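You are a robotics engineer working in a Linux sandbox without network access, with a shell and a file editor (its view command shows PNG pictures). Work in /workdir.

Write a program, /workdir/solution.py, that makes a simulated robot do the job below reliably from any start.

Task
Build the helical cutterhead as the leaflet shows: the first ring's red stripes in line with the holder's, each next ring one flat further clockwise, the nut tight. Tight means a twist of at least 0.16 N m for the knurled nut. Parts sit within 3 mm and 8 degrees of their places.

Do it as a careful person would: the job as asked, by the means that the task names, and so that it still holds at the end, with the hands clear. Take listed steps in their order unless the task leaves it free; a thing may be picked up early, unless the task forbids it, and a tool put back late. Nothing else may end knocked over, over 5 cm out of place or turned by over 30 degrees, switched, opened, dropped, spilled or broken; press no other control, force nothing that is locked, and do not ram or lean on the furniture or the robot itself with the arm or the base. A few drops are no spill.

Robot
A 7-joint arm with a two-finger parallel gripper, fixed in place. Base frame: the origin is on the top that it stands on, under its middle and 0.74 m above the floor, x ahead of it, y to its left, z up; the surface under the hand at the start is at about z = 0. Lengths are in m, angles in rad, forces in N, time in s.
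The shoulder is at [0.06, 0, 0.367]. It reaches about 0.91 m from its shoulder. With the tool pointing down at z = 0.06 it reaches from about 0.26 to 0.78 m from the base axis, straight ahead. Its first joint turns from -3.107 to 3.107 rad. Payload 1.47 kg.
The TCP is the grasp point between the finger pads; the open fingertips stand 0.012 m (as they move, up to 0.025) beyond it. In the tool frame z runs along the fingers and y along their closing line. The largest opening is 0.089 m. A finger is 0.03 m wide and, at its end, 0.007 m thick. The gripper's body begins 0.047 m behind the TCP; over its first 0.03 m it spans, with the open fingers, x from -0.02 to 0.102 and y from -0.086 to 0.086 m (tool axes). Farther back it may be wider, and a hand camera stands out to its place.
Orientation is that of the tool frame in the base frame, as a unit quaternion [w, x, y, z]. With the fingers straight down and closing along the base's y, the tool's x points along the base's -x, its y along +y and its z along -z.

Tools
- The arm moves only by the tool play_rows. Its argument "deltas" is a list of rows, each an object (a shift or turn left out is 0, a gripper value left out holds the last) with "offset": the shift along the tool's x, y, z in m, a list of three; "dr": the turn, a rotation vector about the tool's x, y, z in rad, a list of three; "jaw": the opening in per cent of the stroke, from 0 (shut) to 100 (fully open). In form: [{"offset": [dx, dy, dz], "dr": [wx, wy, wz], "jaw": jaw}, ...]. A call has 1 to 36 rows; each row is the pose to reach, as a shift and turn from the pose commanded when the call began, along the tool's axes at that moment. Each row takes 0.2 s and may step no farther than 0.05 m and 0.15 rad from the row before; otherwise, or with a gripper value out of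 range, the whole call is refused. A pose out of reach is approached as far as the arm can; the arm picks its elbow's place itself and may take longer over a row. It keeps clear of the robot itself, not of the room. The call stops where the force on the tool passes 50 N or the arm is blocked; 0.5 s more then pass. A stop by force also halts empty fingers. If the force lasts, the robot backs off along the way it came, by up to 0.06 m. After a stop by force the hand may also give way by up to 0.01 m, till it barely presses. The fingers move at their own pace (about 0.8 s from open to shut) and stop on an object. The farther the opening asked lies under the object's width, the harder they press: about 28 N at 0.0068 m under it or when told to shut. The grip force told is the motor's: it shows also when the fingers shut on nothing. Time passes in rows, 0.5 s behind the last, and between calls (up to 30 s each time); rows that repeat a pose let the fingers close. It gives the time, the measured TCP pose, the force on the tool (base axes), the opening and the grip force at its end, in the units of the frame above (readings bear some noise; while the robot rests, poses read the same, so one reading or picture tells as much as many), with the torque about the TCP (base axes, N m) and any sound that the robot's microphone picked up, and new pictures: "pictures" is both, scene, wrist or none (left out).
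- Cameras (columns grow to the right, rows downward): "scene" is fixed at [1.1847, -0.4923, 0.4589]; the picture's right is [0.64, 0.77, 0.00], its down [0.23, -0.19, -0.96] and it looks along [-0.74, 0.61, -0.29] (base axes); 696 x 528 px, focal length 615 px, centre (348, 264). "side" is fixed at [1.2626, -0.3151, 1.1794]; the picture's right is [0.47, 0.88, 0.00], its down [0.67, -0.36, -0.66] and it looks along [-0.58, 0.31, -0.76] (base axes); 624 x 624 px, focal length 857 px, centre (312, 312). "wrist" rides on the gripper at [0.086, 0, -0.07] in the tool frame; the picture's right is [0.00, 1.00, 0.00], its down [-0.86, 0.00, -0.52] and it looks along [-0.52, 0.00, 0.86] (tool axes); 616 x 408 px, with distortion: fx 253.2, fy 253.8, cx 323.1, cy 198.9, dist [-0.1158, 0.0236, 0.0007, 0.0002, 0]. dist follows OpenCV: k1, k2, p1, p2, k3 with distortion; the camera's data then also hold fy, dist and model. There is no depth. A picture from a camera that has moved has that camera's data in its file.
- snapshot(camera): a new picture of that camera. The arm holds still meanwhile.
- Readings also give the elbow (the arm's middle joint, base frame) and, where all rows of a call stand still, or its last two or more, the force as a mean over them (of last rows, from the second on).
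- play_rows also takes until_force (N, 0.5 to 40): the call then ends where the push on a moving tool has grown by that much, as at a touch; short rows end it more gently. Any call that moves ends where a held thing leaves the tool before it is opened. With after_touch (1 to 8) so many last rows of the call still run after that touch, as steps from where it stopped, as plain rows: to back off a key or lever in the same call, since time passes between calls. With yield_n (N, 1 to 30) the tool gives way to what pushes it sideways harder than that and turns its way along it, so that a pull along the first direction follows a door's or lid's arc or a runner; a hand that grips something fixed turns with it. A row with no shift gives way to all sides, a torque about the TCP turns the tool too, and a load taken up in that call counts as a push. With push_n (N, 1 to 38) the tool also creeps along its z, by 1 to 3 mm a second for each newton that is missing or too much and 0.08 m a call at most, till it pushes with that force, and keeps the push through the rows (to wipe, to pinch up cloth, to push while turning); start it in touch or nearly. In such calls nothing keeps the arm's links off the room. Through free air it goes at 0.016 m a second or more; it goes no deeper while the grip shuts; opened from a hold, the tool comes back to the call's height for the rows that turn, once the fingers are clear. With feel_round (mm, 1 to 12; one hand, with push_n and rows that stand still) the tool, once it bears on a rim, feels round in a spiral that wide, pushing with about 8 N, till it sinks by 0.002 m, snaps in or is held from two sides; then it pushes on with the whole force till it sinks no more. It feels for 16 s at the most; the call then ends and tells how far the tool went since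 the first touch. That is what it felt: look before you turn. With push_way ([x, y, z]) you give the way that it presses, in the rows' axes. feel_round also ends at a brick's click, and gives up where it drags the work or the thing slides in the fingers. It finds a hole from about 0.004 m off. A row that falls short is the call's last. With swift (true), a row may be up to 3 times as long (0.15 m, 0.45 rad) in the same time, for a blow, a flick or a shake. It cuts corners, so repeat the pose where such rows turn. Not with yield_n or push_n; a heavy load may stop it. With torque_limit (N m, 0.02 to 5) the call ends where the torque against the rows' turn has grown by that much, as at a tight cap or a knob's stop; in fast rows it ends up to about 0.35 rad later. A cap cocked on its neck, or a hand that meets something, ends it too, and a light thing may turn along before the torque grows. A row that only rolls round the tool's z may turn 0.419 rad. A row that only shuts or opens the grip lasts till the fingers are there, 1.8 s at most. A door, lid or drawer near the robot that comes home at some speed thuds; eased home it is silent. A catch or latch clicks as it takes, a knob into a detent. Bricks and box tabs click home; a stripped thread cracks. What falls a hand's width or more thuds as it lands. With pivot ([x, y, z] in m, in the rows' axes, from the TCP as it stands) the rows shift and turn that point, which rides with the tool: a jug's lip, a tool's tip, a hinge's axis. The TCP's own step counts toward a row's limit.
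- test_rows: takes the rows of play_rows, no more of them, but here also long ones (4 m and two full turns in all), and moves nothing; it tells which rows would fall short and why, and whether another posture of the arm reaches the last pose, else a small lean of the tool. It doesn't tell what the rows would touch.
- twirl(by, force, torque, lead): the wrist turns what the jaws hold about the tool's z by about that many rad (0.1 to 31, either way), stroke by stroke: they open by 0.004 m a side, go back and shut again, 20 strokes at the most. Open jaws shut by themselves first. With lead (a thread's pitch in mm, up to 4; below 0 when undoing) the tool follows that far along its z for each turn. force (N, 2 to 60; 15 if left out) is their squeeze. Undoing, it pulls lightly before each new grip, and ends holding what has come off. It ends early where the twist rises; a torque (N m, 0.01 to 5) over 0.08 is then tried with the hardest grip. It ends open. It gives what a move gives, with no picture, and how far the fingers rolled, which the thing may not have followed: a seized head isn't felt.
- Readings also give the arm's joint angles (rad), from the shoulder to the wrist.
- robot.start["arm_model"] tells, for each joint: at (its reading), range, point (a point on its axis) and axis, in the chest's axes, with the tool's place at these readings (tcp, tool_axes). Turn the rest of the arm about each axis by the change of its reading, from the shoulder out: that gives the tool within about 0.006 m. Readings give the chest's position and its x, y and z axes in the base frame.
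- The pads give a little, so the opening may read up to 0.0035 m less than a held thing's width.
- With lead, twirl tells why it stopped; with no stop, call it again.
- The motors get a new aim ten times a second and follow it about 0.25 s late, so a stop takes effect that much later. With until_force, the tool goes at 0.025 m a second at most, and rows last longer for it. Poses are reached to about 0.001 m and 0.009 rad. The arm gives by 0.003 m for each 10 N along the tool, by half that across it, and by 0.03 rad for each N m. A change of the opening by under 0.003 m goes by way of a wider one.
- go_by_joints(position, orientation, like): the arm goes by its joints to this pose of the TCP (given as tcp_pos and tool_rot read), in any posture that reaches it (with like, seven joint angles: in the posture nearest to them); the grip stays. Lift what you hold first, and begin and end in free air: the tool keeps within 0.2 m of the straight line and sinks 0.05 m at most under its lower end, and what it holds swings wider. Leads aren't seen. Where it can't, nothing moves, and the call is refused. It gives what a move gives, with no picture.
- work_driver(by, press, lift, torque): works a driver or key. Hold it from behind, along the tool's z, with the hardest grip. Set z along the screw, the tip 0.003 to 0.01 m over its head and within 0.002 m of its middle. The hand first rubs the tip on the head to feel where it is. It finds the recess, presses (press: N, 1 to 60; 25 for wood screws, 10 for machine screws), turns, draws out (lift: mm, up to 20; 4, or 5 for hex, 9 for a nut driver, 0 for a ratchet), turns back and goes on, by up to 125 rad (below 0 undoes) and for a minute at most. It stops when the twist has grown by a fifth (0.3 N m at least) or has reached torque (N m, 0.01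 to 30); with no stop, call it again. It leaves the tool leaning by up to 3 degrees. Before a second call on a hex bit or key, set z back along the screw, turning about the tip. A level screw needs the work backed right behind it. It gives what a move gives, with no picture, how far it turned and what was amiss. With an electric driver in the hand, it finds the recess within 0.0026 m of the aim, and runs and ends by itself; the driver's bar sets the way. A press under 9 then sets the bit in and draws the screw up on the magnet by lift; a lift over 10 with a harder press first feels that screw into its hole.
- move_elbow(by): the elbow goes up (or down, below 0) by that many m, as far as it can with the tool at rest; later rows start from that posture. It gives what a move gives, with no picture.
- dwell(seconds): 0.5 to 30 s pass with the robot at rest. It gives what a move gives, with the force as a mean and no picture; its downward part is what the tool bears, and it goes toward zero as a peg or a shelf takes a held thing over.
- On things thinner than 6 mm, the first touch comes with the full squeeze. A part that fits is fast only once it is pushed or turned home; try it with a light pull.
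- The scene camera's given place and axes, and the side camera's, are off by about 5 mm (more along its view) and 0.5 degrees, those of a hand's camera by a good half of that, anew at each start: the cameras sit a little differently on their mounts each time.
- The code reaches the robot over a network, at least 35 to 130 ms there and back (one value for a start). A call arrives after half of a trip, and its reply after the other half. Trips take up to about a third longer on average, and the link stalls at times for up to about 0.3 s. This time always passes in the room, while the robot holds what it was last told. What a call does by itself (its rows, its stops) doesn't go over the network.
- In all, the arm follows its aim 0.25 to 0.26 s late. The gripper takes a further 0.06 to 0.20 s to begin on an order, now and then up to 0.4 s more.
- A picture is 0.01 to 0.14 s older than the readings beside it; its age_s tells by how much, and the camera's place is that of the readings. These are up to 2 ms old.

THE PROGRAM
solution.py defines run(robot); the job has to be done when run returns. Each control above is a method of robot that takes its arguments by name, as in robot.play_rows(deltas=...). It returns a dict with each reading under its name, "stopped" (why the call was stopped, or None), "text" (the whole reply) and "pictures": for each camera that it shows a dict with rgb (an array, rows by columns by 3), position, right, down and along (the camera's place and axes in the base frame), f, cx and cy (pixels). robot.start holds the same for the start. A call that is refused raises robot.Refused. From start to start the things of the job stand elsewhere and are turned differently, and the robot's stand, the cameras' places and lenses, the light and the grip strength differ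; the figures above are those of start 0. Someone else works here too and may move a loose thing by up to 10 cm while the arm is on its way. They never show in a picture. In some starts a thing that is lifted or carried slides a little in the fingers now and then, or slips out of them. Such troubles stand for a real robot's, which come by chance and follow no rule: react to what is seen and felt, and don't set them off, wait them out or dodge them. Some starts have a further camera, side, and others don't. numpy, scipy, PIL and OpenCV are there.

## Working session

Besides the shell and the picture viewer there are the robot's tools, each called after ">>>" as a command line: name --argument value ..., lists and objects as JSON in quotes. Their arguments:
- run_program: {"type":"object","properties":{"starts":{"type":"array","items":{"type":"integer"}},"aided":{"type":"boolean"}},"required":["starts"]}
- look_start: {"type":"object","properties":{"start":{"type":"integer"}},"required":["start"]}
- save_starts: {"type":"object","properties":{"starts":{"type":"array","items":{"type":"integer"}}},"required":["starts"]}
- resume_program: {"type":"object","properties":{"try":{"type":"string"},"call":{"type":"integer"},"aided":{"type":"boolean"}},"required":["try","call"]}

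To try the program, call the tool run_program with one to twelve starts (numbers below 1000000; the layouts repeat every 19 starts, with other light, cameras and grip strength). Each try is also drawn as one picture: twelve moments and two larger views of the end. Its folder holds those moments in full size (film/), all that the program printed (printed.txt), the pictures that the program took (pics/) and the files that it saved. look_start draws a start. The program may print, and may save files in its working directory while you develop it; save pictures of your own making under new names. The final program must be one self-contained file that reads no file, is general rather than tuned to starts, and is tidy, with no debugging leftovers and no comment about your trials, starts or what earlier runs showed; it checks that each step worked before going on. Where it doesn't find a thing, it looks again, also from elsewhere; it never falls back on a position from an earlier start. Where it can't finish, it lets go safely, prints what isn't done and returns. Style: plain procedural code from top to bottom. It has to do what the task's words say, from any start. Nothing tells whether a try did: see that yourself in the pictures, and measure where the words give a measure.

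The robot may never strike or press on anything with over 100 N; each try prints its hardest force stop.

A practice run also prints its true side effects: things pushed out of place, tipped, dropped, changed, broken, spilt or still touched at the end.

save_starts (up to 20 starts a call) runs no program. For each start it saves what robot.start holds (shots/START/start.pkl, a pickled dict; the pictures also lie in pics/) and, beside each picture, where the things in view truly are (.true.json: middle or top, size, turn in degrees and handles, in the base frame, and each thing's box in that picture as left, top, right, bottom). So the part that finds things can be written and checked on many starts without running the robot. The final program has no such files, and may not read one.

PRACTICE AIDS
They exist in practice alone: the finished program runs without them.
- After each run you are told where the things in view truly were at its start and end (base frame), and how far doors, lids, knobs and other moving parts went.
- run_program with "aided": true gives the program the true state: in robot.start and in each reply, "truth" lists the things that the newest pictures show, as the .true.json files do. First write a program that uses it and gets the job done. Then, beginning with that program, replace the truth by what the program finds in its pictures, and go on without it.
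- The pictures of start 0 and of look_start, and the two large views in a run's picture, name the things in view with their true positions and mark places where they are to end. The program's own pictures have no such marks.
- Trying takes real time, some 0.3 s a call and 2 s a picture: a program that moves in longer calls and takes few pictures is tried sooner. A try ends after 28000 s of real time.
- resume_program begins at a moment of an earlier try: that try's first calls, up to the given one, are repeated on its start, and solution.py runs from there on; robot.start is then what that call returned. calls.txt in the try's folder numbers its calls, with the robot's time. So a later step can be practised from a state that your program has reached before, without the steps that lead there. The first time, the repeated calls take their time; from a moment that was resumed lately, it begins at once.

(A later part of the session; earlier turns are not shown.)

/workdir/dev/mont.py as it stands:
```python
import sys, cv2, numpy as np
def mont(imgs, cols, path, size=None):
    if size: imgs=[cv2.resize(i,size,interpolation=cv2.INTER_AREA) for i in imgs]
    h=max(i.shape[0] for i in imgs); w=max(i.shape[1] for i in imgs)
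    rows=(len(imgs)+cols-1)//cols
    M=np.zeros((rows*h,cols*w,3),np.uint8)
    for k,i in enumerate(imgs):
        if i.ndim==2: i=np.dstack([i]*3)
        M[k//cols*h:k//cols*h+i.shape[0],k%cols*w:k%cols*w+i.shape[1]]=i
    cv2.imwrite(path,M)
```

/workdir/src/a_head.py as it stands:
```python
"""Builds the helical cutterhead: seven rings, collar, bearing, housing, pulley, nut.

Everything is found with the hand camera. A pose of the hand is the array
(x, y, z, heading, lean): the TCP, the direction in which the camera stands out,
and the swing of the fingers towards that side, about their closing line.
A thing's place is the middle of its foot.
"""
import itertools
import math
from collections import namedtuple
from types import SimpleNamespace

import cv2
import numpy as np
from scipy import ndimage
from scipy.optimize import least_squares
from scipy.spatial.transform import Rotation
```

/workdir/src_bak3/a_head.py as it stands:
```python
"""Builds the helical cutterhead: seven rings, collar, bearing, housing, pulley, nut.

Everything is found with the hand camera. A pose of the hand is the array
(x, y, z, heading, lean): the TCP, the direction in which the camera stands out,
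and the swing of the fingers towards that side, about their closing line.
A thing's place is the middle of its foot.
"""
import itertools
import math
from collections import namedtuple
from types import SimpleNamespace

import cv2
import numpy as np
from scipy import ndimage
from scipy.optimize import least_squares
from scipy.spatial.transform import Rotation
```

```bash
cd /workdir && cat dev/drop.py dev/t16.py dev/ed.py dev/logs.py dev/show.py dev/t11.py dev/t12.py dev/base.py; ls runs | tail -30; du -sh runs; df -h . | tail -1
```

```text
# ---- awkward pose data
def _views(kind, place, note_):
    n0 = job.robot.n
    for t in job.things: pass
    try: look_round(place * [1, 1, 0])
    except Setback as s: _p('views', s)
    T = [t for d in _LOG if d['n'] > n0 for t in d['truth'] if t['name'] == kind]
    t = min(T, key=lambda t: apart(np.array(t['centre']), place)) if T else None
    _p('SET', n0, job.robot.n, kind, '|', note_, t and t['centre'], t and t['tilt'], 'off', t and (t['centre'] - place) * 1000)
    for d in _LOG:
        if d['n'] > n0: d['set'] = (n0, kind, place.copy(), t)
    return t
def _grab(thing, heading, lean):
    pose = come_over(plan_grips(thing, heading, [lean]), opening_for(thing.kind))
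    if pose is None: raise Setback('no grip')
    lower(pose[2], 8); w = set_fingers(0.0); job.held = in_hand(job, thing); _p('width', w)
    job.things = [t for t in job.things if apart(t.place, thing.place) > 0.025]
    move(raised(job.pose, HOVER))
def _setdown(lean):
    held = job.held; spot = put_down(lean)
    part = SimpleNamespace(kind=held.kind, place=job.tcp - up(HOVER) + job.tool @ held.place, axes=job.tool @ held.axes)
    return part
def _run(robot):
    begin(robot); measure_bench(); job.dev("bench")
    rng = np.random.default_rng(int(abs(job.holder[0]) * 1e6))
    for kind in [RING, HOUSING, PULLEY, NUT, COLLAR, BEARING]:
        try:
            fetch(kind); spot = put_down(0.0); look_at(spot)
            thing = min(job.things, key=lambda t: apart(t.place, spot))
            _grab(thing, bearing_of(spot) + np.arange(-8, 9) * 0.25, -0.6)
            part = _setdown(0.97)
            t = _views(kind, middle_of(part), 'edge')
            if t['tilt'] < 60 or t['tilt'] > 120: continue
            part.place = part.place + t['centre'] - middle_of(part)
            job.things = [x for x in job.things if apart(x.place, part.place) > 0.03]
            n = part.axes[:, 2]
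            _grab(part, [math.atan2(n[1], n[0]) + math.pi], 0.0)
            part = _setdown(0.9)
            t = _views(kind, middle_of(part), 'flat')
            job.things = [x for x in job.things if apart(x.place, part.place) > 0.03]
        except Setback as s:
            _p('setback', s)
            try: free_hand(); look_at(job.tcp)
            except Setback: pass

    for i in range(10):
        kinds = [t.kind for t in job.things if t.kind in (RING, NUT, BEARING, COLLAR) and t.score > 0.8]
        if not kinds: break
        kind = kinds[rng.integers(len(kinds))]
        try:
            fetch(kind)
            start = job.pose.copy()
            goal = over_shaft(Step(kind, 0, None), TRAVEL)
            share = 1 - min(rng.uniform(0.05, 0.085) / apart(start, goal), 1)
            p = start + (goal - start) * share; p[2] = TRAVEL
            travel(p); let_go(); job.robot.dwell(seconds=1.5); look_at(p)
            T = [t for t in job.reply['truth'] if t['name'] == kind and apart(np.array(t['centre']), p) < 0.1 and (t['tilt'] > 3 or t['foot_top_z'][0] > 0.004)]
            if T: _views(kind, np.array(min(T, key=lambda t: apart(np.array(t['centre']), p))['centre']), 'drop')
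            job.things = [x for x in job.things if x.score > 0.8]
        except Setback as s:
            _p('setback', s)
            try: free_hand(); look_at(job.tcp)
            except Setback: pass
exec(open('/workdir/dev/logs.py').read())
def sets(run):
    L=load(run); S={}
    for d in L:
        if 'set' in d: S.setdefault(d['set'][0],[]).append(d)
    return [(v[0]['set'],v) for v in S.values() if v[0]['set'][3]]
if __name__=='__main__':
  rng=np.random.default_rng(0)
  for run in sys.argv[1:]:
    for (n0,kind,place,t),ds in sets(run):
        P=[picture_of(d) for d in ds]; t0=time.time()
        c=np.array(t['centre']); centre=c+[*rng.uniform(-.03,.03,2),0]
        cands=[]
        for M,N in resting_poses(kind,centre):
            s=rim_score(P,kind,M,N,0.0025)
            for _ in range(2):
                i=s.argmax(); cands.append((s[i],M[i],N[i])); s[apart(M,M[i])<0.02]=0
        cands.sort(key=lambda a:-a[0]); t1=time.time()
        R=sorted([(*refine(P,kind,m,n),k,s) for k,(s,m,n) in enumerate(cands[:12])],key=lambda a:-a[0])
        ok=lambda r: np.linalg.norm(r[1]-c)<0.004 and abs(math.degrees(math.acos(abs(r[2][2])))-min(t['tilt'],180-t['tilt']))<10
        g=[r for r in R if ok(r)]; b=[r for r in R if not ok(r)]
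        f=lambda r:'%.2f (#%d %.2f) d%s t%2.0f'%(r[0],r[3],r[4],((r[1]-c)*1000).round().astype(int),math.degrees(math.acos(abs(r[2][2]))))
        print(run[4:],n0,kind[:12].ljust(12),'z%2.0f t%3d'%(c[2]*1000,t['tilt']),len(P),'|',f(g[0]) if g else 'MISS','|',f(b[0]) if b else '', '' if g and ok(R[0]) else '<<<<','%.1f %.1f'%(t1-t0,time.time()-t1),flush=True)
def sub(f,a,b):
    f='/workdir/'+f; s=open(f).read(); assert s.count(a)==1,(f,a,s.count(a)); open(f,'w').write(s.replace(a,b))
def between(f,a,b,new):
    f='/workdir/'+f; s=open(f).read(); assert s.count(a)==1,(f,a,s.count(a)); i=s.index(a); j=s.index(b,i+1) if b else len(s); open(f,'w').write(s[:i]+new+s[j:])
exec(open('/workdir/dev/load.py').read())
import builtins
def load(run):
    state,L=pickle.load(open(sorted(glob.glob(f'/workdir/runs/{run}/log.pkl')+glob.glob(f'/workdir/runs/{run}*/log.pkl'),key=len)[0],'rb'))
    vars(job).update(state)
    for d in L: d['pictures']['wrist']['rgb']=cv2.imdecode(d['pictures']['wrist']['rgb'],1)
    return L
import sys; sys.path.insert(0,'dev')
exec(open('dev/load.py').read())
import pickle
run=sys.argv[1]; ns=[int(a) for a in sys.argv[2:]]
state,log=pickle.load(open(f'runs/{run}/log.pkl','rb'))
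ims=[]
for d in log:
    if d['n'] in ns:
        im=cv2.imdecode(d['pictures']['wrist']['rgb'],1)[...,::-1].copy()
        cv2.putText(im,str(d['n']),(5,25),0,0.8,(0,255,255),2); ims.append(im)
        print(d['n'], d['tcp_pos'], d['grip_width'], [(t['name'],t['centre'],t['yaw'],t['tilt']) for t in d.get('truth',[]) if np.linalg.norm(np.array(t['centre'][:2])-d['tcp_pos'][:2])<0.1])
while len(ims)%2: ims.append(ims[0]*0)
cv2.imwrite('view/show.png',np.vstack([np.hstack(ims[i:i+2]) for i in range(0,len(ims),2)]))
exec(open('/workdir/dev/logs.py').read())
ims=[]; N=0; miss=0; false=0; errs=[]; t0=time.time(); NP=0; sc=[]
def crop(p,c,txt,col):
    im=bgr(sample(p,level_grid(c,0.012,0.06,0.0008))[0]); cv2.putText(im,txt,(2,12),0,.4,col); ims.append(im)
for run in sys.argv[1:]:
    L=load(run)
    for d in L:
        if d['held'] or d['tcp_pos'][2]<0.3 or 'truth' not in d: continue
        job.stack=d['stack']; p=picture_of(d); F=find_parts(p); NP+=1
        T=[x for x in d['truth'] if x['name'] in SIZES and x['centre'][2]<0.02]
        for t in F:
            e=min([apart(np.array(x['centre']),t.place) for x in T if x['name']==t.kind],default=1)
            if e>0.003: false+=1; print('false',run,d['n'],t.kind,'%.3f %.2f'%(e,t.score)); crop(p,t.place,'F%s %d %s'%(run[-2:],d['n'],t.kind[-5:]),(0,0,255))
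            else: errs.append(e); sc.append(t.score)
        for x in T:
            c=np.array(x['centre']); g=level_grid(c,0.012,0.036,0.002); seen=bench_view(p,g)[1]
            if seen.mean()>0.97:
                N+=1
                if not any(t.kind==x['name'] and apart(t.place,c)<0.003 for t in F): miss+=1; print('miss',run,d['n'],x['name']); crop(p,c,'M%s %d'%(run[-2:],d['n']),(0,255,255))
print('pictures',NP,'visible',N,'missed',miss,'false',false,'err',np.percentile(errs,[50,99]),'score',np.percentile(sc,[0,1,10]),'%.2f s/pic'%((time.time()-t0)/NP))
ims=ims[:32]
while len(ims)%8: ims.append(ims[0]*0)
if ims: cv2.imwrite('view/show.png',np.vstack([np.hstack(ims[i:i+8]) for i in range(0,len(ims),8)]))
exec(open('/workdir/dev/logs.py').read())
# close-view errors from perturbed starts
rng=np.random.default_rng(0); R={}
for run in sys.argv[2:]:
    L=load(run)
    for d in L:
        for tag,th in d['tags']:
            if th is None or sys.argv[1] not in th.kind or tag not in ('pre','grip') or 'truth' not in d: continue
            T=[x for x in d['truth'] if x['name']==th.kind and apart(np.array(x['centre']),th.place)<0.004]
            if not T: continue
            p=picture_of(d); c=np.array([*T[0]['centre'][:2],job.holder[2]])
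            for k in range(3):
                g=c+[*rng.uniform(-.002,.002,2),0]
                s=locate(p,th.kind,g) if tag=='pre' else fit(p,SimpleNamespace(kind=th.kind,place=g,axes=th.axes),[.004,.004,0,0,0,0])
                R.setdefault((th.kind,tag),[]).append([*((s.place-c)@p.tool)[:2]*1000,s.score] if s else [9,9,0])
for k,v in R.items(): v=np.array(v); print(k,len(v),'mean',v.mean(0).round(2),'sd',v.std(0).round(2),'max',np.abs(v[:,:2]).max(0).round(1),'min score %.2f'%v[:,2].min())
import math, pickle
import numpy as np, cv2
from scipy.spatial.transform import Rotation as Ro
np.set_printoptions(precision=4, suppress=True, linewidth=200)
class S: pass
def rot(q): return Ro.from_quat([q[1],q[2],q[3],q[0]]).as_matrix()
def Rz(a): return Ro.from_rotvec([0,0,a]).as_matrix()
def down(yaw, tilt=0.0, tdir=0.0):
    R=Rz(yaw)@np.diag([-1.,1,-1])
    return Ro.from_rotvec(-tilt*np.array([-math.sin(tdir),math.cos(tdir),0])).as_matrix()@R
def note(r):
    S.r=r; S.p=np.array(r['tcp_pos']); S.R=rot(r['tool_rot']); return r
def init(robot):
    S.robot=robot; note(robot.start); S.log=[]; S.cp,S.cR=S.p,S.R
def rows_to(p,R,step=0.04,astep=0.13,jaw=None,hold=1):
    d=S.R.T@(np.array(p)-S.p); w=Ro.from_matrix(S.R.T@R).as_rotvec()
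    n=max(1,int(math.ceil(max(np.linalg.norm(d)/step,np.linalg.norm(w)/astep))))
    rows=[{'offset':(d*k/n).tolist(),'dr':(w*k/n).tolist()} for k in list(range(1,n+1))+[n]*hold]
    if jaw is not None:
        for r in rows: r['jaw']=jaw
    return rows
def play(poses,jaw=None,**kw):
    """poses: absolute, relative to the tracked command"""
    rows=[{'offset':(S.cR.T@(p-S.cp)).tolist(),'dr':Ro.from_matrix(S.cR.T@R).as_rotvec().tolist()} for p,R in poses]
    if jaw is not None:
        for r in rows: r['jaw']=jaw
    r=note(S.robot.play_rows(deltas=rows,**kw))
    S.cp,S.cR=poses[-1]
    if r['stopped'] or 'push_n' in kw or 'yield_n' in kw or np.linalg.norm(S.cp-S.p)>0.003: S.cp,S.cR=S.p,S.R
    return r
def go(p,R=None,step=0.04,astep=0.13,jaw=None,hold=1,**kw):
    p=np.array(p,float)
    if R is None: R=S.cR
    w=Ro.from_matrix(R@S.cR.T).as_rotvec()
    n=max(1,int(math.ceil(max(np.linalg.norm(p-S.cp)/step,np.linalg.norm(w)/astep))))
    poses=[(S.cp+(p-S.cp)*k/n,Ro.from_rotvec(w*k/n).as_matrix()@S.cR) for k in list(range(1,n+1))+[n]*hold]
    for i in range(0,len(poses),20):
        r=play(poses[i:i+20],jaw,**kw)
        if r['stopped'] or 'out of reach' in r['text']: print('stopped',r['text'][-300:] if not r['stopped'] else r['stopped']); break
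    return r
def snap(tag,cam='wrist'):
    r=S.robot.snapshot(camera=cam)
    d={k:v for k,v in S.r.items() if k!='pictures'}; d['snap']={k:v for k,v in r.items() if k!='pictures'}; d['pic']=r['pictures'][cam]; d['tag']=tag
    S.log.append(d); return d
def save():
    pickle.dump(S.log,open('log.pkl','wb'))
def hand(psi,tilt=0.0):
    """camera side toward psi; tilt>0 swings the fingertips toward the camera side (camera up)"""
    return Rz(psi)@np.diag([1.,-1,-1])@Ro.from_rotvec([0,tilt,0]).as_matrix()
def quat(R):
    q=Ro.from_matrix(R).as_quat(); return [q[3],q[0],q[1],q[2]]
def fk(q):
    m=S.robot.start['arm_model']
    R=np.eye(3); t=np.zeros(3); pts=[]; axs=[]
    for a,p,q0,qq in zip(m['axis'],m['point'],m['at'],q):
        a=np.array(a)/np.linalg.norm(a); p=np.array(p)
        pts.append(R@p+t); axs.append(R@a)
        r=Ro.from_rotvec(a*(qq-q0)).as_matrix()
        t=t+R@(p-r@p); R=R@r
    c=np.array(S.robot.start['chest position'])
    return R@np.array(m['tcp'])+t+c, R@np.array(m['tool_axes']).T, np.array(pts)+c, np.array(axs)
def wrap(a): return (a+math.pi)%(2*math.pi)-math.pi
def ik(p,R):
    az=math.atan2(p[1],p[0]-0.06)
    q=np.array([az,0.3,0,1.6,0,1.2,wrap(az-math.atan2(R[1,0],R[0,0]))])
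    use=[0,1,3,4,5,6]
    for i in range(80):
        pp,RR,pts,axs=fk(q)
        e=np.r_[p-pp,0.3*Ro.from_matrix(R@RR.T).as_rotvec()]
        if np.linalg.norm(e)<1e-4: return q
        J=np.vstack([np.cross(axs,pp-pts).T,0.3*axs.T])[:,use]
        d=np.linalg.solve(J.T@J+1e-4*np.eye(6),J.T@e)
        q[use]+=d*min(1,0.3/np.abs(d).max())
    return None
def jgo(p,R):
    q=ik(np.array(p,float),R)
    r=note(S.robot.go_by_joints(position=list(map(float,p)),orientation=quat(R),like=q.tolist()))
    S.cp,S.cR=np.array(p,float),R
    print('jgo want',q,'got',r['joint angles'],r['stopped'],S.p-p)
    return r
def tip(w): return 0.012+math.sqrt(0.055**2-(0.03547-(0.0889-w)/2)**2)-0.04204
def jaw(w): return max(0,min(100,w/0.0889*100))
def grip(j,n=1): return note(S.robot.play_rows(deltas=[{'jaw':j}]*n))
def err(p,R): return np.r_[(S.p-p)*1000,Ro.from_matrix(S.R@R.T).as_rotvec()*1000].round(1)
def fine(p,R,n=1):
    go(p,R); return err(p,R)
def extra(r):
    return {k:v for k,v in r.items() if k not in ('truth','pictures','text','chest position','chest axes','elbow','joint angles','tool_rot',"joints allow a turn about the tool's z of") and not k.startswith('stopped in')}
def truth(name,near):
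    T=[t for t in S.robot.snapshot(camera='scene')['truth'] if t['name']==name]
    return min(T,key=lambda t:np.linalg.norm(np.array(t['centre'])-near))
014_start4
014_start5
014_start6
014_start7
015_start12
015_start13
015_start14
015_start15
016_start0
016_start1
016_start12
016_start13
016_start14
016_start15
016_start16
016_start18
016_start8
017_start1
017_start14
017_start6
018_start1
018_start11
018_start17
018_start7
018_start9
019_start1
019_start11
019_start17
019_start7
019_start9
2.3G	runs
/dev/vda        252G  3.8G   78G   5% /
```

```bash
cd /workdir && cat runs/016_start18/dev.txt | tail -90
```

```text
[249 410s] seat end collar [479.9 339.8 134.7] yaw 0 score 0.85 rel 0.00 lean 0.00 err [-0.1 -0.2 -0.3] tilt 0
[251 413s] hover ball bearing [674.  348.8   0. ] yaw 0 score 1.00 rel -0.00 lean 0.38 err [-0.  -0.2  0. ] tilt 0
[255 421s] pre ball bearing [673.8 348.9   0. ] yaw 0 score 0.99 rel 0.01 lean 0.00 err [-0.2 -0.1  0. ] tilt 0
[259 426s] grip ball bearing [674.4 347.5   0. ] yaw 0 score 0.95 rel 0.01 lean 0.00 err [ 0.4 -0.5  0. ] tilt 0
[263 432s] held ball bearing [480.8 339.7 212.6] yaw 9 score 0.92 rel -0.00 lean 0.00 err [-0.2 -0.3  0.6] tilt 0
[266 437s] down 0.0003 F [ 0.  -0.4  4.4] w 0.0345
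[270 442s] seat ball bearing [479.9 339.8 145.2] yaw 0 score 0.99 rel 0.00 lean 0.00 err [-0.1 -0.2  0.2] tilt 0
[272 444s] hover bearing housing [591.6 260.    0. ] yaw 26 score 0.92 rel 0.00 lean 0.26 err [ 0.6 -1.   0. ] tilt 0
[276 451s] pre bearing housing [590.7 260.1   0. ] yaw 26 score 0.91 rel -0.00 lean 0.00 err [-0.3 -0.9  0. ] tilt 0
[280 457s] grip bearing housing [590.9 259.1   0. ] yaw 27 score 0.87 rel -0.01 lean 0.00 err [-1.1 -0.9  0. ] tilt 0
   [282 460s] play_rows: stopped in row 9: the held thing left the tool; the commanded pose is now the measured one
   [282] text: heard: thud [0.368, 0.386, 0.147, 1.553, -0.052, 1.203, 0.002]
Setback: stopped in row 9: the held thing left the tool; the commanded pose is now the measured one.
[282 460s] setback F [-0.9  2.8 -0.9] w 0.0000
[283 462s] track [ 3.8 -5.3 -0.2] 0.013 [0.37, 0.393, 0.138, 1.543, -0.063, 1.213, 0.009]
[284 462s] track [ 3.7 -5.3 -0.2] 0.013 [0.37, 0.393, 0.138, 1.543, -0.063, 1.213, 0.009]
[285 464s] track [ 3.3 -4.6 -1.3] 0.014 [0.333, 0.016, 0.138, 2.133, -0.012, 0.73, 0.01]
[289 468s] hover bearing housing [588.9 242.1   0. ] yaw 20 score 0.92 rel -0.00 lean 0.26 err [-0.1 -0.9  0. ] tilt 0
[293 474s] pre bearing housing [588.3 242.2   0. ] yaw 20 score 0.92 rel -0.08 lean 0.00 err [-0.7 -0.8  0. ] tilt 0
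[297 479s] grip bearing housing [587.9 241.5   0. ] yaw 19 score 0.90 rel -0.08 lean 0.00 err [-1.1 -0.5  0. ] tilt 0
[301 486s] held bearing housing [478.7 338.6 215.7] yaw 61 score 0.81 rel 0.39 lean 0.00 err [-0.3 -1.4  0.7] tilt 0
[304 491s] down 0.0009 F [-2.4 -2.   3.9] w 0.0515
[308 496s] seat bearing housing [479.9 339.8 145.5] yaw -1 score 0.86 rel 0.38 lean 0.00 err [-0.1 -1.2  0.5] tilt 0
[310 499s] hover drive pulley [737.4 441.7   0. ] yaw 90 score 0.94 rel -0.00 lean 0.63 err [ 0.4 -0.3  0. ] tilt 0 yaw -0.6
[314 506s] pre drive pulley [737.  441.4   0. ] yaw 91 score 1.00 rel 0.53 lean 0.60 err [ 0.  -0.6  0. ] tilt 0 yaw -0.1
[318 512s] grip drive pulley [737.2 440.9   0. ] yaw 91 score 0.99 rel 0.53 lean 0.60 err [ 0.2 -1.1  0. ] tilt 0 yaw 0.2
[327 528s] hover drive pulley [591.3 221.    0. ] yaw 47 score 1.00 rel 0.00 lean 0.26 err [-0.7 -0.   0. ] tilt 0 yaw -0.2
[331 535s] pre drive pulley [591.5 220.    0. ] yaw 46 score 0.98 rel 0.07 lean 0.00 err [-0.5 -1.   0. ] tilt 0 yaw -0.6
[335 540s] grip drive pulley [591.3 219.9   0. ] yaw 46 score 0.95 rel 0.08 lean 0.00 err [-0.7 -0.1  0. ] tilt 1 yaw -0.8
[339 547s] held drive pulley [480.9 339.4 216.5] yaw 0 score 0.84 rel -1.01 lean 0.00 err [-1.1  0.4 -0.5] tilt 1 yaw -0.8
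[344 554s] press 0.0020 push [-1.9 -1.6  4.2] F [-3.  -1.5  3.4] w 0.0493
[346 556s] down -0.0000 F [-0.7  0.7  2.8] w 0.0493
[350 561s] seat drive pulley [479.9 339.8 155.4] yaw 2 score 0.93 rel -0.68 lean 0.00 err [-0.1 -0.2  0.4] tilt 0 yaw 0.5
[352 564s] hover knurled nut [680.9 187.9   0. ] yaw 0 score 1.00 rel -0.00 lean 0.26 err [-0.1 -0.1 -0.5] tilt 0
[356 570s] pre knurled nut [680.6 187.4   0. ] yaw 0 score 0.99 rel 0.06 lean 0.00 err [-0.4 -0.6 -0.5] tilt 0
[360 576s] grip knurled nut [679.8 187.4   0. ] yaw 0 score 0.94 rel 0.06 lean 0.00 err [-1.2 -0.6 -0.5] tilt 0
   [362 581s] play_rows: stopped in row 15: the held thing left the tool; the commanded pose is now the measured one
   [362] text: heard: thud [0.365, 0.279, 0.302, 1.724, -0.086, 1.147, 0.051]
Setback: stopped in row 15: the held thing left the tool; the commanded pose is now the measured one.
[362 581s] setback F [-1.7  2.5  0.5] w 0.0001
[363 582s] track [ 4.  -4.  -0.1] 0.011 [0.363, 0.281, 0.295, 1.721, -0.091, 1.148, 0.056]
[364 583s] track [ 3.9 -4.  -0.1] 0.011 [0.363, 0.281, 0.295, 1.721, -0.091, 1.148, 0.056]
[365 585s] track [ 2.4 -4.9  0.3] 0.016 [0.314, -0.101, 0.293, 2.253, 0.037, 0.724, -0.024]
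[369 590s] hover knurled nut [601.5 274.    0. ] yaw 0 score 0.70 rel 0.00 lean 0.26 err [-1.5  3.  -8.5] tilt 90
[373 596s] pre knurled nut [597.6 266.4   0. ] yaw 0 score 0.69 rel 0.06 lean 0.00 err [-5.4 -4.6 -8.5] tilt 90
Setback: the knurled nut isn't where it was seen.
[373 596s] setback F [-0.1  0.9  0. ] w 0.0405
[379 604s] hover knurled nut [601.1 274.3   0. ] yaw 0 score 0.72 rel 0.00 lean 0.26 err [-1.9  3.3 -8.5] tilt 90
[383 610s] pre knurled nut [597.6 266.5   0. ] yaw 0 score 0.70 rel 0.05 lean 0.00 err [-5.4 -4.5 -8.5] tilt 90
Setback: the knurled nut isn't where it was seen.
[383 610s] setback F [0.  0.2 0.1] w 0.0399
[389 618s] hover knurled nut [600.2 273.2   0. ] yaw 0 score 0.68 rel -0.00 lean 0.26 err [-2.8  2.2 -8.5] tilt 90
[393 623s] pre knurled nut [603.8 270.8   0. ] yaw 0 score 0.65 rel 0.06 lean 0.00 err [ 0.8 -0.2 -8.5] tilt 90
[397 628s] grip knurled nut [607.7 270.5   0. ] yaw 0 score 0.57 rel 0.06 lean 0.00 err [ 4.7  0.5 -8.5] tilt 90
Setback: the fingers didn't close on the knurled nut.
[397 628s] setback F [ 0.7 -0.7  0.4] w 0.0132
[403 636s] hover knurled nut [604.  273.9   0. ] yaw 0 score 0.73 rel -0.00 lean 0.26 err [ 0.   2.9 -8.5] tilt 90
[407 641s] pre F [ 0.5  0.4 -0.1] w 0.0397
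Setback: the knurled nut isn't where it was seen.
[407 641s] setback F [ 0.5  0.4 -0.1] w 0.0397
[413 648s] hover knurled nut [604.  274.2   0. ] yaw 0 score 0.73 rel 0.00 lean 0.26 err [-0.   3.2 -8.5] tilt 90
[417 654s] pre F [-0.4  0.2  0.4] w 0.0398
Setback: the knurled nut isn't where it was seen.
[417 654s] setback F [-0.4  0.2  0.4] w 0.0398
[423 662s] hover knurled nut [604.4 273.5   0. ] yaw 0 score 0.73 rel -0.00 lean 0.26 err [ 0.4  2.5 -8.5] tilt 90
[427 667s] pre F [-0.7 -0.4 -0.5] w 0.0402
Setback: the knurled nut isn't where it was seen.
[427 667s] setback F [-0.7 -0.4 -0.5] w 0.0402
[433 674s] hover knurled nut [603.9 273.9   0. ] yaw 0 score 0.74 rel 0.00 lean 0.26 err [-0.1  2.9 -8.5] tilt 90
[437 680s] pre F [ 0.5 -0.3  0.4] w 0.0398
Setback: the knurled nut isn't where it was seen.
[437 680s] setback F [ 0.5 -0.3  0.4] w 0.0398
[443 687s] hover knurled nut [604.4 273.2   0. ] yaw 0 score 0.73 rel -0.00 lean 0.26 err [ 0.4  2.2 -8.5] tilt 90
[447 692s] pre F [ 0.5 -0.3  0.2] w 0.0410
Setback: the knurled nut isn't where it was seen.
[447 692s] setback F [ 0.5 -0.3  0.2] w 0.0410
[453 700s] hover knurled nut [603.7 273.5   0. ] yaw 0 score 0.72 rel -0.00 lean 0.26 err [-0.3  2.5 -8.5] tilt 90
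[457 705s] pre F [-0.3  0.3  0. ] w 0.0400
Setback: the knurled nut isn't where it was seen.
[457 705s] setback F [-0.3  0.3  0. ] w 0.0400
[463 712s] hover knurled nut [603.9 275.2   0. ] yaw 0 score 0.73 rel 0.00 lean 0.26 err [-0.1  4.2 -8.5] tilt 90
[467 718s] pre F [-0.3  0.3 -0.2] w 0.0408
Setback: the knurled nut isn't where it was seen.
[467 718s] setback F [-0.3  0.3 -0.2] w 0.0408
[473 725s] hover knurled nut [603.9 273.8   0. ] yaw 0 score 0.72 rel 0.00 lean 0.26 err [-0.1  2.8 -8.5] tilt 90
[477 730s] pre F [ 0.1  0.3 -0.5] w 0.0406
Setback: the knurled nut isn't where it was seen.
[477 730s] setback F [ 0.1  0.3 -0.5] w 0.0406
Stopped: the knurled nut couldn't be fitted. Not done: knurled nut.
real 693 s, cpu 30 s, robot 734 s, calls 480
```

```bash
cd /workdir && for r in runs/019_*; do echo == $r; grep -n -E "setback|views|elbow|out of reach|Trace|Error" $r/dev.txt | cut -c1-230 | head -24; done; cat dev/load.py dev/kin.py dev/cov.py
```

```text
== runs/019_start1
20:[131 246s] elbow [-0.396, -0.579, 0.466, 2.618, 0.365, 0.81, -0.281] F [ 0.2  0.3 -1. ] w 0.0890
21:   [132] text: out of reach, approached as far as the arm can: row 1 [-0.267, -0.55, 0.346, 2.623, 0.265, 0.787, -0.206]
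22:[132 247s] elbow [-0.267, -0.55, 0.346, 2.623, 0.265, 0.787, -0.206] chest axes: [[1.0, 0.0, 0.0], [0.0, 1.0, 0.0], [0.0, 0.0, 1.0]] F [0.5 0.7 0.7] w 0.0890
23:[140 262s] elbow [-0.515, -0.878, 0.499, 2.948, 0.798, 0.466, -0.546] F [-0.1  0.4  0.5] w 0.0890
24:   [141] text: out of reach, approached as far as the arm can: row 1 [-0.253, -0.826, 0.176, 2.99, 0.298, 0.354, -0.204]
25:[141 263s] elbow [-0.253, -0.826, 0.176, 2.99, 0.298, 0.354, -0.204] chest axes: [[1.0, 0.0, 0.0], [0.0, 1.0, 0.0], [0.0, 0.0, 1.0]] F [-1.   0.8 -0.1] w 0.0890
27:[147 274s] elbow [1.293, -0.298, -1.108, 2.183, -0.297, 1.114, 0.239] F [-0.5  0.2  0.6] w 0.0628
28:   [148] text: out of reach, approached as far as the arm can: row 1 [1.161, -0.239, -1.002, 2.187, -0.223, 1.093, 0.18]
29:[148 275s] elbow [1.161, -0.239, -1.002, 2.187, -0.223, 1.093, 0.18] chest axes: [[1.0, 0.0, 0.0], [0.0, 1.0, 0.0], [0.0, 0.0, 1.0]] F [0.1 0.2 0. ] w 0.0628
36:setback the drive pulley isn't where it was seen
44:[232 412s] elbow [0.798, -0.614, -0.487, 2.634, -0.394, 0.829, 0.302] F [ 0.1  0.2 -0.8] w 0.0889
45:   [233] text: out of reach, approached as far as the arm can: row 1 [0.661, -0.579, -0.361, 2.639, -0.286, 0.801, 0.218]
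46:[233 413s] elbow [0.661, -0.579, -0.361, 2.639, -0.286, 0.801, 0.218] chest axes: [[1.0, 0.0, 0.0], [0.0, 1.0, 0.0], [0.0, 0.0, 1.0]] F [0.3 0.4 0.4] w 0.0889
47:[241 430s] elbow [0.675, -1.033, -0.724, 2.913, -1.075, 0.684, 0.726] F [ 0.5 -0.7  0.5] w 0.0889
48:   [242] text: out of reach, approached as far as the arm can: row 1 [0.241, -0.859, -0.288, 2.983, -0.464, 0.401, 0.307]
49:[242 431s] elbow [0.241, -0.859, -0.288, 2.983, -0.464, 0.401, 0.307] chest axes: [[1.0, 0.0, 0.0], [0.0, 1.0, 0.0], [0.0, 0.0, 1.0]] F [-0.3  0.4 -0.5] w 0.0889
51:[248 443s] elbow [1.442, 0.346, -0.991, 1.937, 0.475, 0.66, -0.314] F [ 0.4 -0.8 -0.1] w 0.0889
52:   [249] text: out of reach, approached as far as the arm can: row 1 [1.267, 0.274, -0.789, 1.948, 0.33, 0.628, -0.218]
53:[249 444s] elbow [1.267, 0.274, -0.789, 1.948, 0.33, 0.628, -0.218] chest axes: [[1.0, 0.0, 0.0], [0.0, 1.0, 0.0], [0.0, 0.0, 1.0]] F [-0.1  0.9 -0.8] w 0.0889
60:[306 553s] elbow [1.293, 0.522, -1.477, 1.998, 0.703, 0.918, -0.476] F [-0.4  0.1  0. ] w 0.0887
61:   [307] text: out of reach, approached as far as the arm can: row 1 [0.929, 0.155, -0.977, 2.039, 0.192, 0.757, -0.134]
62:[307 555s] elbow [0.929, 0.155, -0.977, 2.039, 0.192, 0.757, -0.134] chest axes: [[1.0, 0.0, 0.0], [0.0, 1.0, 0.0], [0.0, 0.0, 1.0]] F [0.8 0.1 0.5] w 0.0887
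63:[309 558s] elbow [0.555, 0.716, -0.735, 1.189, 0.429, 1.532, -0.236] F [ 0.  -0.6  1.2] w 0.0887
64:   [310] text: out of reach, approached as far as the arm can: row 1 [0.218, 0.611, -0.169, 1.199, 0.091, 1.475, -0.056]
== runs/019_start11
16:[132 261s] elbow [-0.719, -0.52, 0.571, 2.553, 0.408, 0.805, -0.314] F [0.5 0.6 0.8] w 0.0885
17:   [133] text: out of reach, approached as far as the arm can: row 1 [-0.564, -0.48, 0.429, 2.56, 0.298, 0.778, -0.23]
18:[133 262s] elbow [-0.564, -0.48, 0.429, 2.56, 0.298, 0.778, -0.23] chest axes: [[1.0, 0.0, 0.0], [0.0, 1.0, 0.0], [0.0, 0.0, 1.0]] F [-0.2 -0.4 -0.1] w 0.0885
19:[138 271s] elbow [-0.187, -0.852, 0.408, 2.957, 0.665, 0.422, -0.452] F [-0.3 -0.1  0.1] w 0.0885
20:   [139] text: out of reach, approached as far as the arm can: row 1 [-0.103, -0.833, 0.307, 2.972, 0.508, 0.384, -0.342]
21:[139 272s] elbow [-0.103, -0.833, 0.307, 2.972, 0.508, 0.384, -0.342] chest axes: [[1.0, 0.0, 0.0], [0.0, 1.0, 0.0], [0.0, 0.0, 1.0]] F [0.2 0.1 0.3] w 0.0885
22:[142 278s] elbow [-0.574, -0.84, 0.351, 2.965, 0.578, 0.396, -0.394] F [0.2 0.4 0.5] w 0.0885
23:   [143] text: out of reach, approached as far as the arm can: row 1 [-0.48, -0.824, 0.232, 2.981, 0.386, 0.361, -0.262]
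24:[143 279s] elbow [-0.48, -0.824, 0.232, 2.981, 0.386, 0.361, -0.262] chest axes: [[1.0, 0.0, 0.0], [0.0, 1.0, 0.0], [0.0, 0.0, 1.0]] F [ 0.4  0.4 -0.1] w 0.0885
27:[155 303s] elbow [-0.796, -0.478, 0.707, 2.672, 2.063, 0.086, -1.733] F [ 0.7 -1.  -0.7] w 0.0516
28:   [156] text: out of reach, approached as far as the arm can: row 1 [-0.408, -0.347, 0.223, 2.531, 2.7, -0.066, -2.58]
29:[156 305s] elbow [-0.408, -0.347, 0.223, 2.531, 2.7, -0.066, -2.58] chest axes: [[1.0, 0.0, 0.0], [0.0, 1.0, 0.0], [0.0, 0.0, 1.0]] F [ 0.1 -0.1 -1.5] w 0.0516
31:[164 319s] elbow [-0.806, -0.552, 0.48, 2.595, 0.358, 0.805, -0.271] F [ 0.8  0.1 -0.1] w 0.0889
32:   [165] text: out of reach, approached as far as the arm can: row 1 [-0.684, -0.525, 0.368, 2.602, 0.267, 0.785, -0.202]
33:[165 320s] elbow [-0.684, -0.525, 0.368, 2.602, 0.267, 0.785, -0.202] chest axes: [[1.0, 0.0, 0.0], [0.0, 1.0, 0.0], [0.0, 0.0, 1.0]] F [ 0.1 -0.1  0.1] w 0.0889
34:[170 329s] elbow [-0.312, -0.862, 0.346, 2.978, 0.559, 0.41, -0.377] F [ 0.   0.2 -1.1] w 0.0889
35:   [171] text: out of reach, approached as far as the arm can: row 1 [-0.192, -0.843, 0.182, 2.991, 0.297, 0.37, -0.199]
36:[171 330s] elbow [-0.192, -0.843, 0.182, 2.991, 0.297, 0.37, -0.199] chest axes: [[1.0, 0.0, 0.0], [0.0, 1.0, 0.0], [0.0, 0.0, 1.0]] F [-0.1  0.1 -0.2] w 0.0889
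40:setback the drive pulley isn't where it was seen
42:[192 365s] elbow [-0.311, 0.688, 0.709, 1.241, -0.435, 1.367, 0.197] F [-0.2 -0.5 -0.7] w 0.0402
43:   [193] text: out of reach, approached as far as the arm can: row 1 [0.07, 0.581, 0.108, 1.26, -0.061, 1.304, 0.003]
44:[193 366s] elbow [0.07, 0.581, 0.108, 1.26, -0.061, 1.304, 0.003] chest axes: [[1.0, 0.0, 0.0], [0.0, 1.0, 0.0], [0.0, 0.0, 1.0]] F [-0.1  0.5 -0.2] w 0.0402
48:[216 405s] elbow [-0.426, -0.358, 0.543, 2.621, -1.395, 0.48, 2.011] F [-0.3 -0.5 -1.1] w 0.0297
49:   [217] text: out of reach, approached as far as the arm can: row 1 [-0.079, -0.307, 0.227, 2.613, -1.461, 0.592, 2.03]
== runs/019_start17
16:[125 242s] elbow [0.904, -0.314, -0.712, 2.854, 0.585, -0.546, -0.564] F [ 1.  -0.8 -0.8] w 0.0517
17:   [126] text: out of reach, approached as far as the arm can: row 1 [0.49, -0.253, -0.391, 2.882, 0.305, -0.501, -0.288]
18:[126 243s] elbow [0.49, -0.253, -0.391, 2.882, 0.305, -0.501, -0.288] chest axes: [[1.0, 0.0, 0.0], [0.0, 1.0, 0.0], [0.0, 0.0, 1.0]] F [ 0.8  0.5 -1. ] w 0.0517
19:[134 256s] elbow [-0.339, 0.463, 0.714, 1.541, -0.283, 1.417, 0.194] F [-1.2  0.   0.1] w 0.0888
20:   [135] text: out of reach, approached as far as the arm can: row 1 [-0.147, 0.408, 0.461, 1.543, -0.168, 1.398, 0.117]
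21:[135 258s] elbow [-0.147, 0.408, 0.461, 1.543, -0.168, 1.398, 0.117] chest axes: [[1.0, 0.0, 0.0], [0.0, 1.0, 0.0], [0.0, 0.0, 1.0]] F [-0.8  0.4  0.4] w 0.0888
27:setback the drive pulley isn't where it was seen
32:[208 382s] elbow [0.318, -0.525, -0.881, 2.651, 0.874, 0.695, -1.925] F [-0.1  0.2  0. ] w 0.0001
33:   [209] text: out of reach, approached as far as the arm can: row 1 [0.054, -0.405, -0.648, 2.63, 1.03, 0.824, -2.028]
34:[209 383s] elbow [0.054, -0.405, -0.648, 2.63, 1.03, 0.824, -2.028] chest axes: [[1.0, 0.0, 0.0], [0.0, 1.0, 0.0], [0.0, 0.0, 1.0]] F [-0.2  1.   0.3] w 0.0001
35:[215 394s] elbow [-0.621, -0.63, 0.41, 2.662, 0.34, 0.824, -0.262] F [ 0.  -0.6 -0.2] w 0.0888
36:   [216] text: out of reach, approached as far as the arm can: row 1 [-0.475, -0.6, 0.272, 2.667, 0.22, 0.801, -0.171]
37:[216 395s] elbow [-0.475, -0.6, 0.272, 2.667, 0.22, 0.801, -0.171] chest axes: [[1.0, 0.0, 0.0], [0.0, 1.0, 0.0], [0.0, 0.0, 1.0]] F [-0.1  0.1  0.5] w 0.0888
38:[224 411s] elbow [0.185, -1.019, -0.716, 2.915, -1.065, 0.672, 0.717] F [-0.1  0.2  0.1] w 0.0888
39:   [225] text: out of reach, approached as far as the arm can: row 1 [-0.274, -0.85, -0.236, 2.988, -0.379, 0.389, 0.251]
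40:[225 412s] elbow [-0.274, -0.85, -0.236, 2.988, -0.379, 0.389, 0.251] chest axes: [[1.0, 0.0, 0.0], [0.0, 1.0, 0.0], [0.0, 0.0, 1.0]] F [-0.2 -0.1  0.6] w 0.0888
42:[231 425s] elbow [0.85, 0.407, -0.976, 1.834, 0.476, 0.819, -0.307] F [-0.4  0.1  0.9] w 0.0888
43:   [232] text: out of reach, approached as far as the arm can: row 1 [0.723, 0.342, -0.817, 1.847, 0.363, 0.785, -0.237]
44:[232 426s] elbow [0.723, 0.342, -0.817, 1.847, 0.363, 0.785, -0.237] chest axes: [[1.0, 0.0, 0.0], [0.0, 1.0, 0.0], [0.0, 0.0, 1.0]] F [ 0.1 -0.4 -0.7] w 0.0888
48:[243 442s] elbow [0.195, 0.653, -0.799, 1.339, 0.464, 1.34, -0.26] F [ 0.2  0.3 -0.7] w 0.0436
49:   [244] text: out of reach, approached as far as the arm can: row 1 [-0.056, 0.552, -0.407, 1.353, 0.216, 1.281, -0.127]
50:[244 443s] elbow [-0.056, 0.552, -0.407, 1.353, 0.216, 1.281, -0.127] chest axes: [[1.0, 0.0, 0.0], [0.0, 1.0, 0.0], [0.0, 0.0, 1.0]] F [-0.5  0.3 -0.3] w 0.0436
52:[265 484s] elbow [1.745, -0.803, -1.552, 1.808, 2.133, -1.229, -2.323] F [ 0.5 -0.6 -0.8] w 0.0892
53:   [266] text: out of reach, approached as far as the arm can: row 1 [2.021, -0.375, -2.201, 1.719, 2.724, -0.963, -2.786]
== runs/019_start7
11:[94 186s] elbow [0.106, -0.757, -0.461, 2.896, -0.73, 0.379, 0.51] F [ 0.4  0.3 -0.3] w 0.0886
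12:   [95] text: out of reach, approached as far as the arm can: row 1 [0.009, -0.735, -0.344, 2.911, -0.571, 0.337, 0.4]
13:[95 187s] elbow [0.009, -0.735, -0.344, 2.911, -0.571, 0.337, 0.4] chest axes: [[1.0, 0.0, 0.0], [0.0, 1.0, 0.0], [0.0, 0.0, 1.0]] F [-0.2 -0.9  0.1] w 0.0886
22:[152 288s] elbow [-0.925, -0.49, 1.063, 2.719, -0.466, -0.223, 0.918] F [ 0.5 -0.4 -1.2] w 0.0515
23:   [153] text: out of reach, approached as far as the arm can: row 1 [-0.859, -0.255, 1.375, 2.573, 1.281, -0.323, -0.642]
24:[153 290s] elbow [-0.859, -0.255, 1.375, 2.573, 1.281, -0.323, -0.642] chest axes: [[1.0, 0.0, 0.0], [0.0, 1.0, 0.0], [0.0, 0.0, 1.0]] F [-0.5  0.5 -1.9] w 0.0515
25:[159 301s] elbow [-0.937, -0.545, 1.011, 2.403, 0.654, 0.867, -0.489] F [0.7 0.4 0.4] w 0.0888
26:   [160] text: out of reach, approached as far as the arm can: row 1 [-0.476, -0.34, 0.609, 2.431, 0.304, 0.744, -0.227]
27:[160 302s] elbow [-0.476, -0.34, 0.609, 2.431, 0.304, 0.744, -0.227] chest axes: [[1.0, 0.0, 0.0], [0.0, 1.0, 0.0], [0.0, 0.0, 1.0]] F [-0.2  0.2 -0.3] w 0.0888
28:[165 310s] elbow [-0.056, -0.689, 0.538, 2.85, 0.829, 0.346, -0.579] F [1.1 0.8 0.6] w 0.0888
29:   [166] text: out of reach, approached as far as the arm can: row 1 [0.045, -0.66, 0.426, 2.864, 0.67, 0.3, -0.466]
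30:[166 311s] elbow [0.045, -0.66, 0.426, 2.864, 0.67, 0.3, -0.466] chest axes: [[1.0, 0.0, 0.0], [0.0, 1.0, 0.0], [0.0, 0.0, 1.0]] F [ 0.4  0.3 -0.3] w 0.0888
32:[175 327s] elbow [-0.67, -0.412, 0.607, 2.48, 0.351, 0.763, -0.264] F [-0.8 -0.1  0.1] w 0.0888
33:   [176] text: out of reach, approached as far as the arm can: row 1 [-0.457, -0.368, 0.408, 2.484, 0.22, 0.744, -0.164]
34:[176 328s] elbow [-0.457, -0.368, 0.408, 2.484, 0.22, 0.744, -0.164] chest axes: [[1.0, 0.0, 0.0], [0.0, 1.0, 0.0], [0.0, 0.0, 1.0]] F [0.7 0.2 0. ] w 0.0888
37:setback the drive pulley isn't where it was seen
41:[197 362s] elbow [-0.08, 0.632, 0.705, 1.323, -0.403, 1.328, 0.222] F [ 0.7  0.7 -1. ] w 0.0301
42:   [198] text: out of reach, approached as far as the arm can: row 1 [-0.033, 0.611, 0.63, 1.325, -0.356, 1.318, 0.197]
43:[198 363s] elbow [-0.033, 0.611, 0.63, 1.325, -0.356, 1.318, 0.197] chest axes: [[1.0, 0.0, 0.0], [0.0, 1.0, 0.0], [0.0, 0.0, 1.0]] F [ 0.   0.3 -0.4] w 0.0301
45:[213 392s] elbow [-0.953, 0.396, 1.477, 2.468, 0.82, -0.592, -0.93] F [-0.3 -1.  -1.2] w 0.0297
46:   [214] text: out of reach, approached as far as the arm can: row 1 [-0.878, 0.199, 1.286, 2.529, 0.494, -0.483, -0.522]
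47:[214 394s] elbow [-0.878, 0.199, 1.286, 2.529, 0.494, -0.483, -0.522] chest axes: [[1.0, 0.0, 0.0], [0.0, 1.0, 0.0], [0.0, 0.0, 1.0]] F [ 0.2 -0.7 -1.3] w 0.0297
66:[367 670s] elbow [-2.471, -0.766, 1.801, 1.627, -2.471, -1.496, 2.517] F [ 0.  -0.5 -0.1] w 0.0888
67:   [368] text: out of reach, approached as far as the arm can: row 1 [-2.749, -0.49, 2.381, 1.583, -2.833, -1.358, 2.85]
== runs/019_start9
15:[112 214s] elbow [-0.019, -0.581, 0.534, 2.513, 0.311, 1.157, -0.274] F [-0.2  0.4 -0.9] w 0.0517
16:   [113] text: out of reach, approached as far as the arm can: row 1 [0.089, -0.548, 0.442, 2.515, 0.248, 1.14, -0.216]
17:[113 215s] elbow [0.089, -0.548, 0.442, 2.515, 0.248, 1.14, -0.216] chest axes: [[1.0, 0.0, 0.0], [0.0, 1.0, 0.0], [0.0, 0.0, 1.0]] F [-0.5  0.  -0.6] w 0.0517
18:[119 225s] elbow [0.136, -0.939, 0.401, 2.801, 0.428, 1.023, -0.358] F [ 0.5 -0.2  0.1] w 0.0888
19:   [120] text: out of reach, approached as far as the arm can: row 1 [0.421, -0.878, 0.154, 2.815, 0.161, 0.955, -0.136]
20:[120 226s] elbow [0.421, -0.878, 0.154, 2.815, 0.161, 0.955, -0.136] chest axes: [[1.0, 0.0, 0.0], [0.0, 1.0, 0.0], [0.0, 0.0, 1.0]] F [ 1.   0.6 -0.2] w 0.0888
22:[129 244s] elbow [0.291, -0.81, 0.328, 2.978, -1.101, 0.559, 1.787] F [ 0.2  0.7 -0.2] w 0.0517
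23:   [130] text: out of reach, approached as far as the arm can: row 1 [0.398, -0.782, 0.232, 2.967, -1.171, 0.63, 1.831]
24:[130 245s] elbow [0.398, -0.782, 0.232, 2.967, -1.171, 0.63, 1.831] chest axes: [[1.0, 0.0, 0.0], [0.0, 1.0, 0.0], [0.0, 0.0, 1.0]] F [-0.1  0.  -1.3] w 0.0517
25:[136 256s] elbow [0.782, -0.96, -0.456, 2.805, -0.49, 1.023, 0.4] F [ 0.6 -0.6  0.2] w 0.0887
26:   [137] text: out of reach, approached as far as the arm can: row 1 [0.55, -0.895, -0.257, 2.819, -0.274, 0.951, 0.223]
27:[137 257s] elbow [0.55, -0.895, -0.257, 2.819, -0.274, 0.951, 0.223] chest axes: [[1.0, 0.0, 0.0], [0.0, 1.0, 0.0], [0.0, 0.0, 1.0]] F [ 1.   0.2 -0.2] w 0.0887
30:[158 291s] elbow [0.668, -0.716, -0.49, 2.686, -0.445, 0.88, 0.34] F [-0.3 -0.2 -0.5] w 0.0887
31:   [159] text: out of reach, approached as far as the arm can: row 1 [0.581, -0.688, -0.412, 2.69, -0.37, 0.857, 0.283]
32:[159 292s] elbow [0.581, -0.688, -0.412, 2.69, -0.37, 0.857, 0.283] chest axes: [[1.0, 0.0, 0.0], [0.0, 1.0, 0.0], [0.0, 0.0, 1.0]] F [ 0.5  0.  -0.2] w 0.0887
37:[184 332s] elbow [0.576, -0.438, -0.586, 2.503, -0.363, 0.77, 0.276] F [0.1 0.1 0.4] w 0.0888
38:   [185] text: out of reach, approached as far as the arm can: row 1 [0.361, -0.391, -0.386, 2.506, -0.225, 0.745, 0.171]
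39:[185 333s] elbow [0.361, -0.391, -0.386, 2.506, -0.225, 0.745, 0.171] chest axes: [[1.0, 0.0, 0.0], [0.0, 1.0, 0.0], [0.0, 0.0, 1.0]] F [ 0.  -0.4 -0.4] w 0.0888
56:[327 583s] elbow [-0.648, 0.562, 0.82, 1.766, 0.696, 0.99, -1.883] F [-0.2  0.  -1.1] w 0.0438
57:   [328] text: out of reach, approached as far as the arm can: row 1 [-0.166, 0.435, 0.215, 1.735, 0.99, 1.173, -2.03]
58:[328 584s] elbow [-0.166, 0.435, 0.215, 1.735, 0.99, 1.173, -2.03] chest axes: [[1.0, 0.0, 0.0], [0.0, 1.0, 0.0], [0.0, 0.0, 1.0]] F [-0.3  0.6 -1.6] w 0.0438
66:[400 719s] elbow [0.955, -0.873, -1.344, 2.758, -0.391, 0.058, -0.712] F [-0.4 -1.  -0.5] w 0.0348
67:   [401] text: out of reach, approached as far as the arm can: row 1 [0.188, -0.351, -0.426, 2.63, 1.412, 0.515, -2.011]
68:[401 721s] elbow [0.188, -0.351, -0.426, 2.63, 1.412, 0.515, -2.011] chest axes: [[1.0, 0.0, 0.0], [0.0, 1.0, 0.0], [0.0, 0.0, 1.0]] F [ 0.6 -0.8 -0.3] w 0.0348
import sys,glob,pickle,time; sys.path.insert(0,'/workdir/dev')
for _f in sorted(glob.glob('/workdir/src/*.py')): exec(compile(open(_f).read(),_f,'exec'))
from mont import mont; from truth import things
np.set_printoptions(precision=4,suppress=True,linewidth=200)
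def setup(start):
    q=start['tool_rot']; R=Rotation.from_quat([*q[1:],q[0]]).as_matrix()
    job.drawn_eye_axes=R.T@camera_axes(start['pictures']['wrist']); job.eye=EYE; job.eye_axes=job.drawn_eye_axes
def start_of(s):
    d=pickle.load(open(f'/workdir/shots/{s}/start.pkl','rb')); setup(d); return d
def bgr(c): return np.clip(c,0,255).astype(np.uint8)[:,:,::-1].copy()
import numpy as np
from scipy.spatial.transform import Rotation as Ro
def fk(m,q):
    R=np.eye(3); t=np.zeros(3); pts=[]; axs=[]
    for a,p,q0,qq in zip(m['axis'],m['point'],m['at'],q):
        a=np.array(a)/np.linalg.norm(a); p=np.array(p)
        pts.append(R@p+t); axs.append(R@a)
        r=Ro.from_rotvec(a*(qq-q0)).as_matrix()
        t=t+R@(p-r@p); R=R@r
    return R@np.array(m['tcp'])+t, R@np.array(m['tool_axes']).T, np.array(pts), np.array(axs)
import sys,time; sys.path.insert(0,'/workdir/dev')
exec(open('src/a_head.py').read()); exec(open('src/c_geom.py').read())
np.set_printoptions(precision=3,suppress=True)
job=SimpleNamespace(mount=np.zeros(6))
M=np.array([[0,1,0],[-.8556,0,-.5176],[-.5176,0,.8556]]).T
def hand(psi,lean): return spin(psi)@np.diag([1.,-1,-1])@turned([0,lean,0])
def pic(p,psi,lean,rng=None):
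    R=hand(psi,lean); pos=p+R@[.086,0,-.0706]; A=R@M
    if rng: pos=pos+rng.normal(0,1e-4,3); A=A@turned(rng.normal(0,3e-4,3))
    return dict(position=pos,right=A[:,0],down=A[:,1],along=A[:,2],f=253.2,cx=323,cy=199,dist=np.array([-.1158,.0236,0,0,0]))
MK=np.array([[.052,.035,.0165],[-.052,.035,.0165],[-.052,-.035,.0165],[.052,-.035,.0165],[0,.036,.016],[0,-.036,.016]])
def sim(views,zs=0.0005,n=60):
    rng=np.random.default_rng(0); E=[]
    for _ in range(n):
        job.mount=np.zeros(6); obs=[]
        for psi,lean,a,b,z in views:
            p=spin(psi)@[a,b,z]; uv=project(pic(p,psi,lean),MK)
            ok=(uv[:,0]>10)&(uv[:,0]<606)&(uv[:,1]>10)&((uv[:,1]<232)|((abs(uv[:,0]-323)<80)&(uv[:,1]<340)))
            if _==0: print('   ',ok.sum(),uv.mean(0).round(),end='')
            obs.append((pic(p,psi,lean,rng),ok,uv+rng.normal(0,.1,uv.shape)))
        def res(x):
            job.mount=x[:6]; P=MK@spin(x[9]).T+x[6:9]
            return np.concatenate([(project(pc,P)-uv)[ok].ravel() for pc,ok,uv in obs]+[x[:3]/0.004*.2,x[3:6]/.007*.2,[x[8]/zs*.2]])
        x=least_squares(res,np.zeros(10),x_scale=1e-3).x
        pc=pic(np.array([0,0,0.23]),0,0); job.mount=np.zeros(6); q=np.array([0,0,0.215]); uv=project(pc,q); job.mount=x[:6]
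        y=least_squares(lambda y:project(pc,q+[y[0],y[1],x[8]])-uv,[0,0],x_scale=1e-3).x
        E.append(np.r_[y-x[6:8],x[8]])
    print('\n',np.std(E,0)*1000)
A=[(-1.8,0,0,0,.25),(0,0,0,0,.25),(1.8,0,0,0,.25)]
sim(A)
B=A+[(1.8,-.5,.08,0,.24),(0,.5,0,0,.36),(-1.8,.45,-.05,.15,.26),(0,.3,-.05,-.15,.26)]
sim(B); sim(B,1)
C=[(-1.8,0,0,0,.24),(-1.8,-.7,.08,0,.23),(0,0.3,-.03,.16,.25),(0,0,0,0,.24),(0,0.3,-.03,-.16,.25),(1.8,-.7,.08,0,.23),(1.8,0,0,0,.24),(0,.5,0,0,.40)]
sim(C); sim(C,1)
D=[(-1.8,0,-.03,0,.24),(-1.8,0,.03,0,.24),(0,0,-.09,0,.24),(0,0,.03,0,.24),(1.8,0,-.03,0,.24),(1.8,0,.03,0,.24),(0,.5,0,0,.40)]
sim(D)
F=[(-1.9,0,0,0,.18),(-1.9,-.6,.06,0,.2),(0,0,0,0,.18),(0,-.6,.06,0,.2),(1.9,0,0,0,.18),(1.9,-.6,.06,0,.2),(0,.5,0,0,.40),(0,0.3,-.03,.2,.3),(0,0.3,-.03,-.2,.3)]
sim(F)
```

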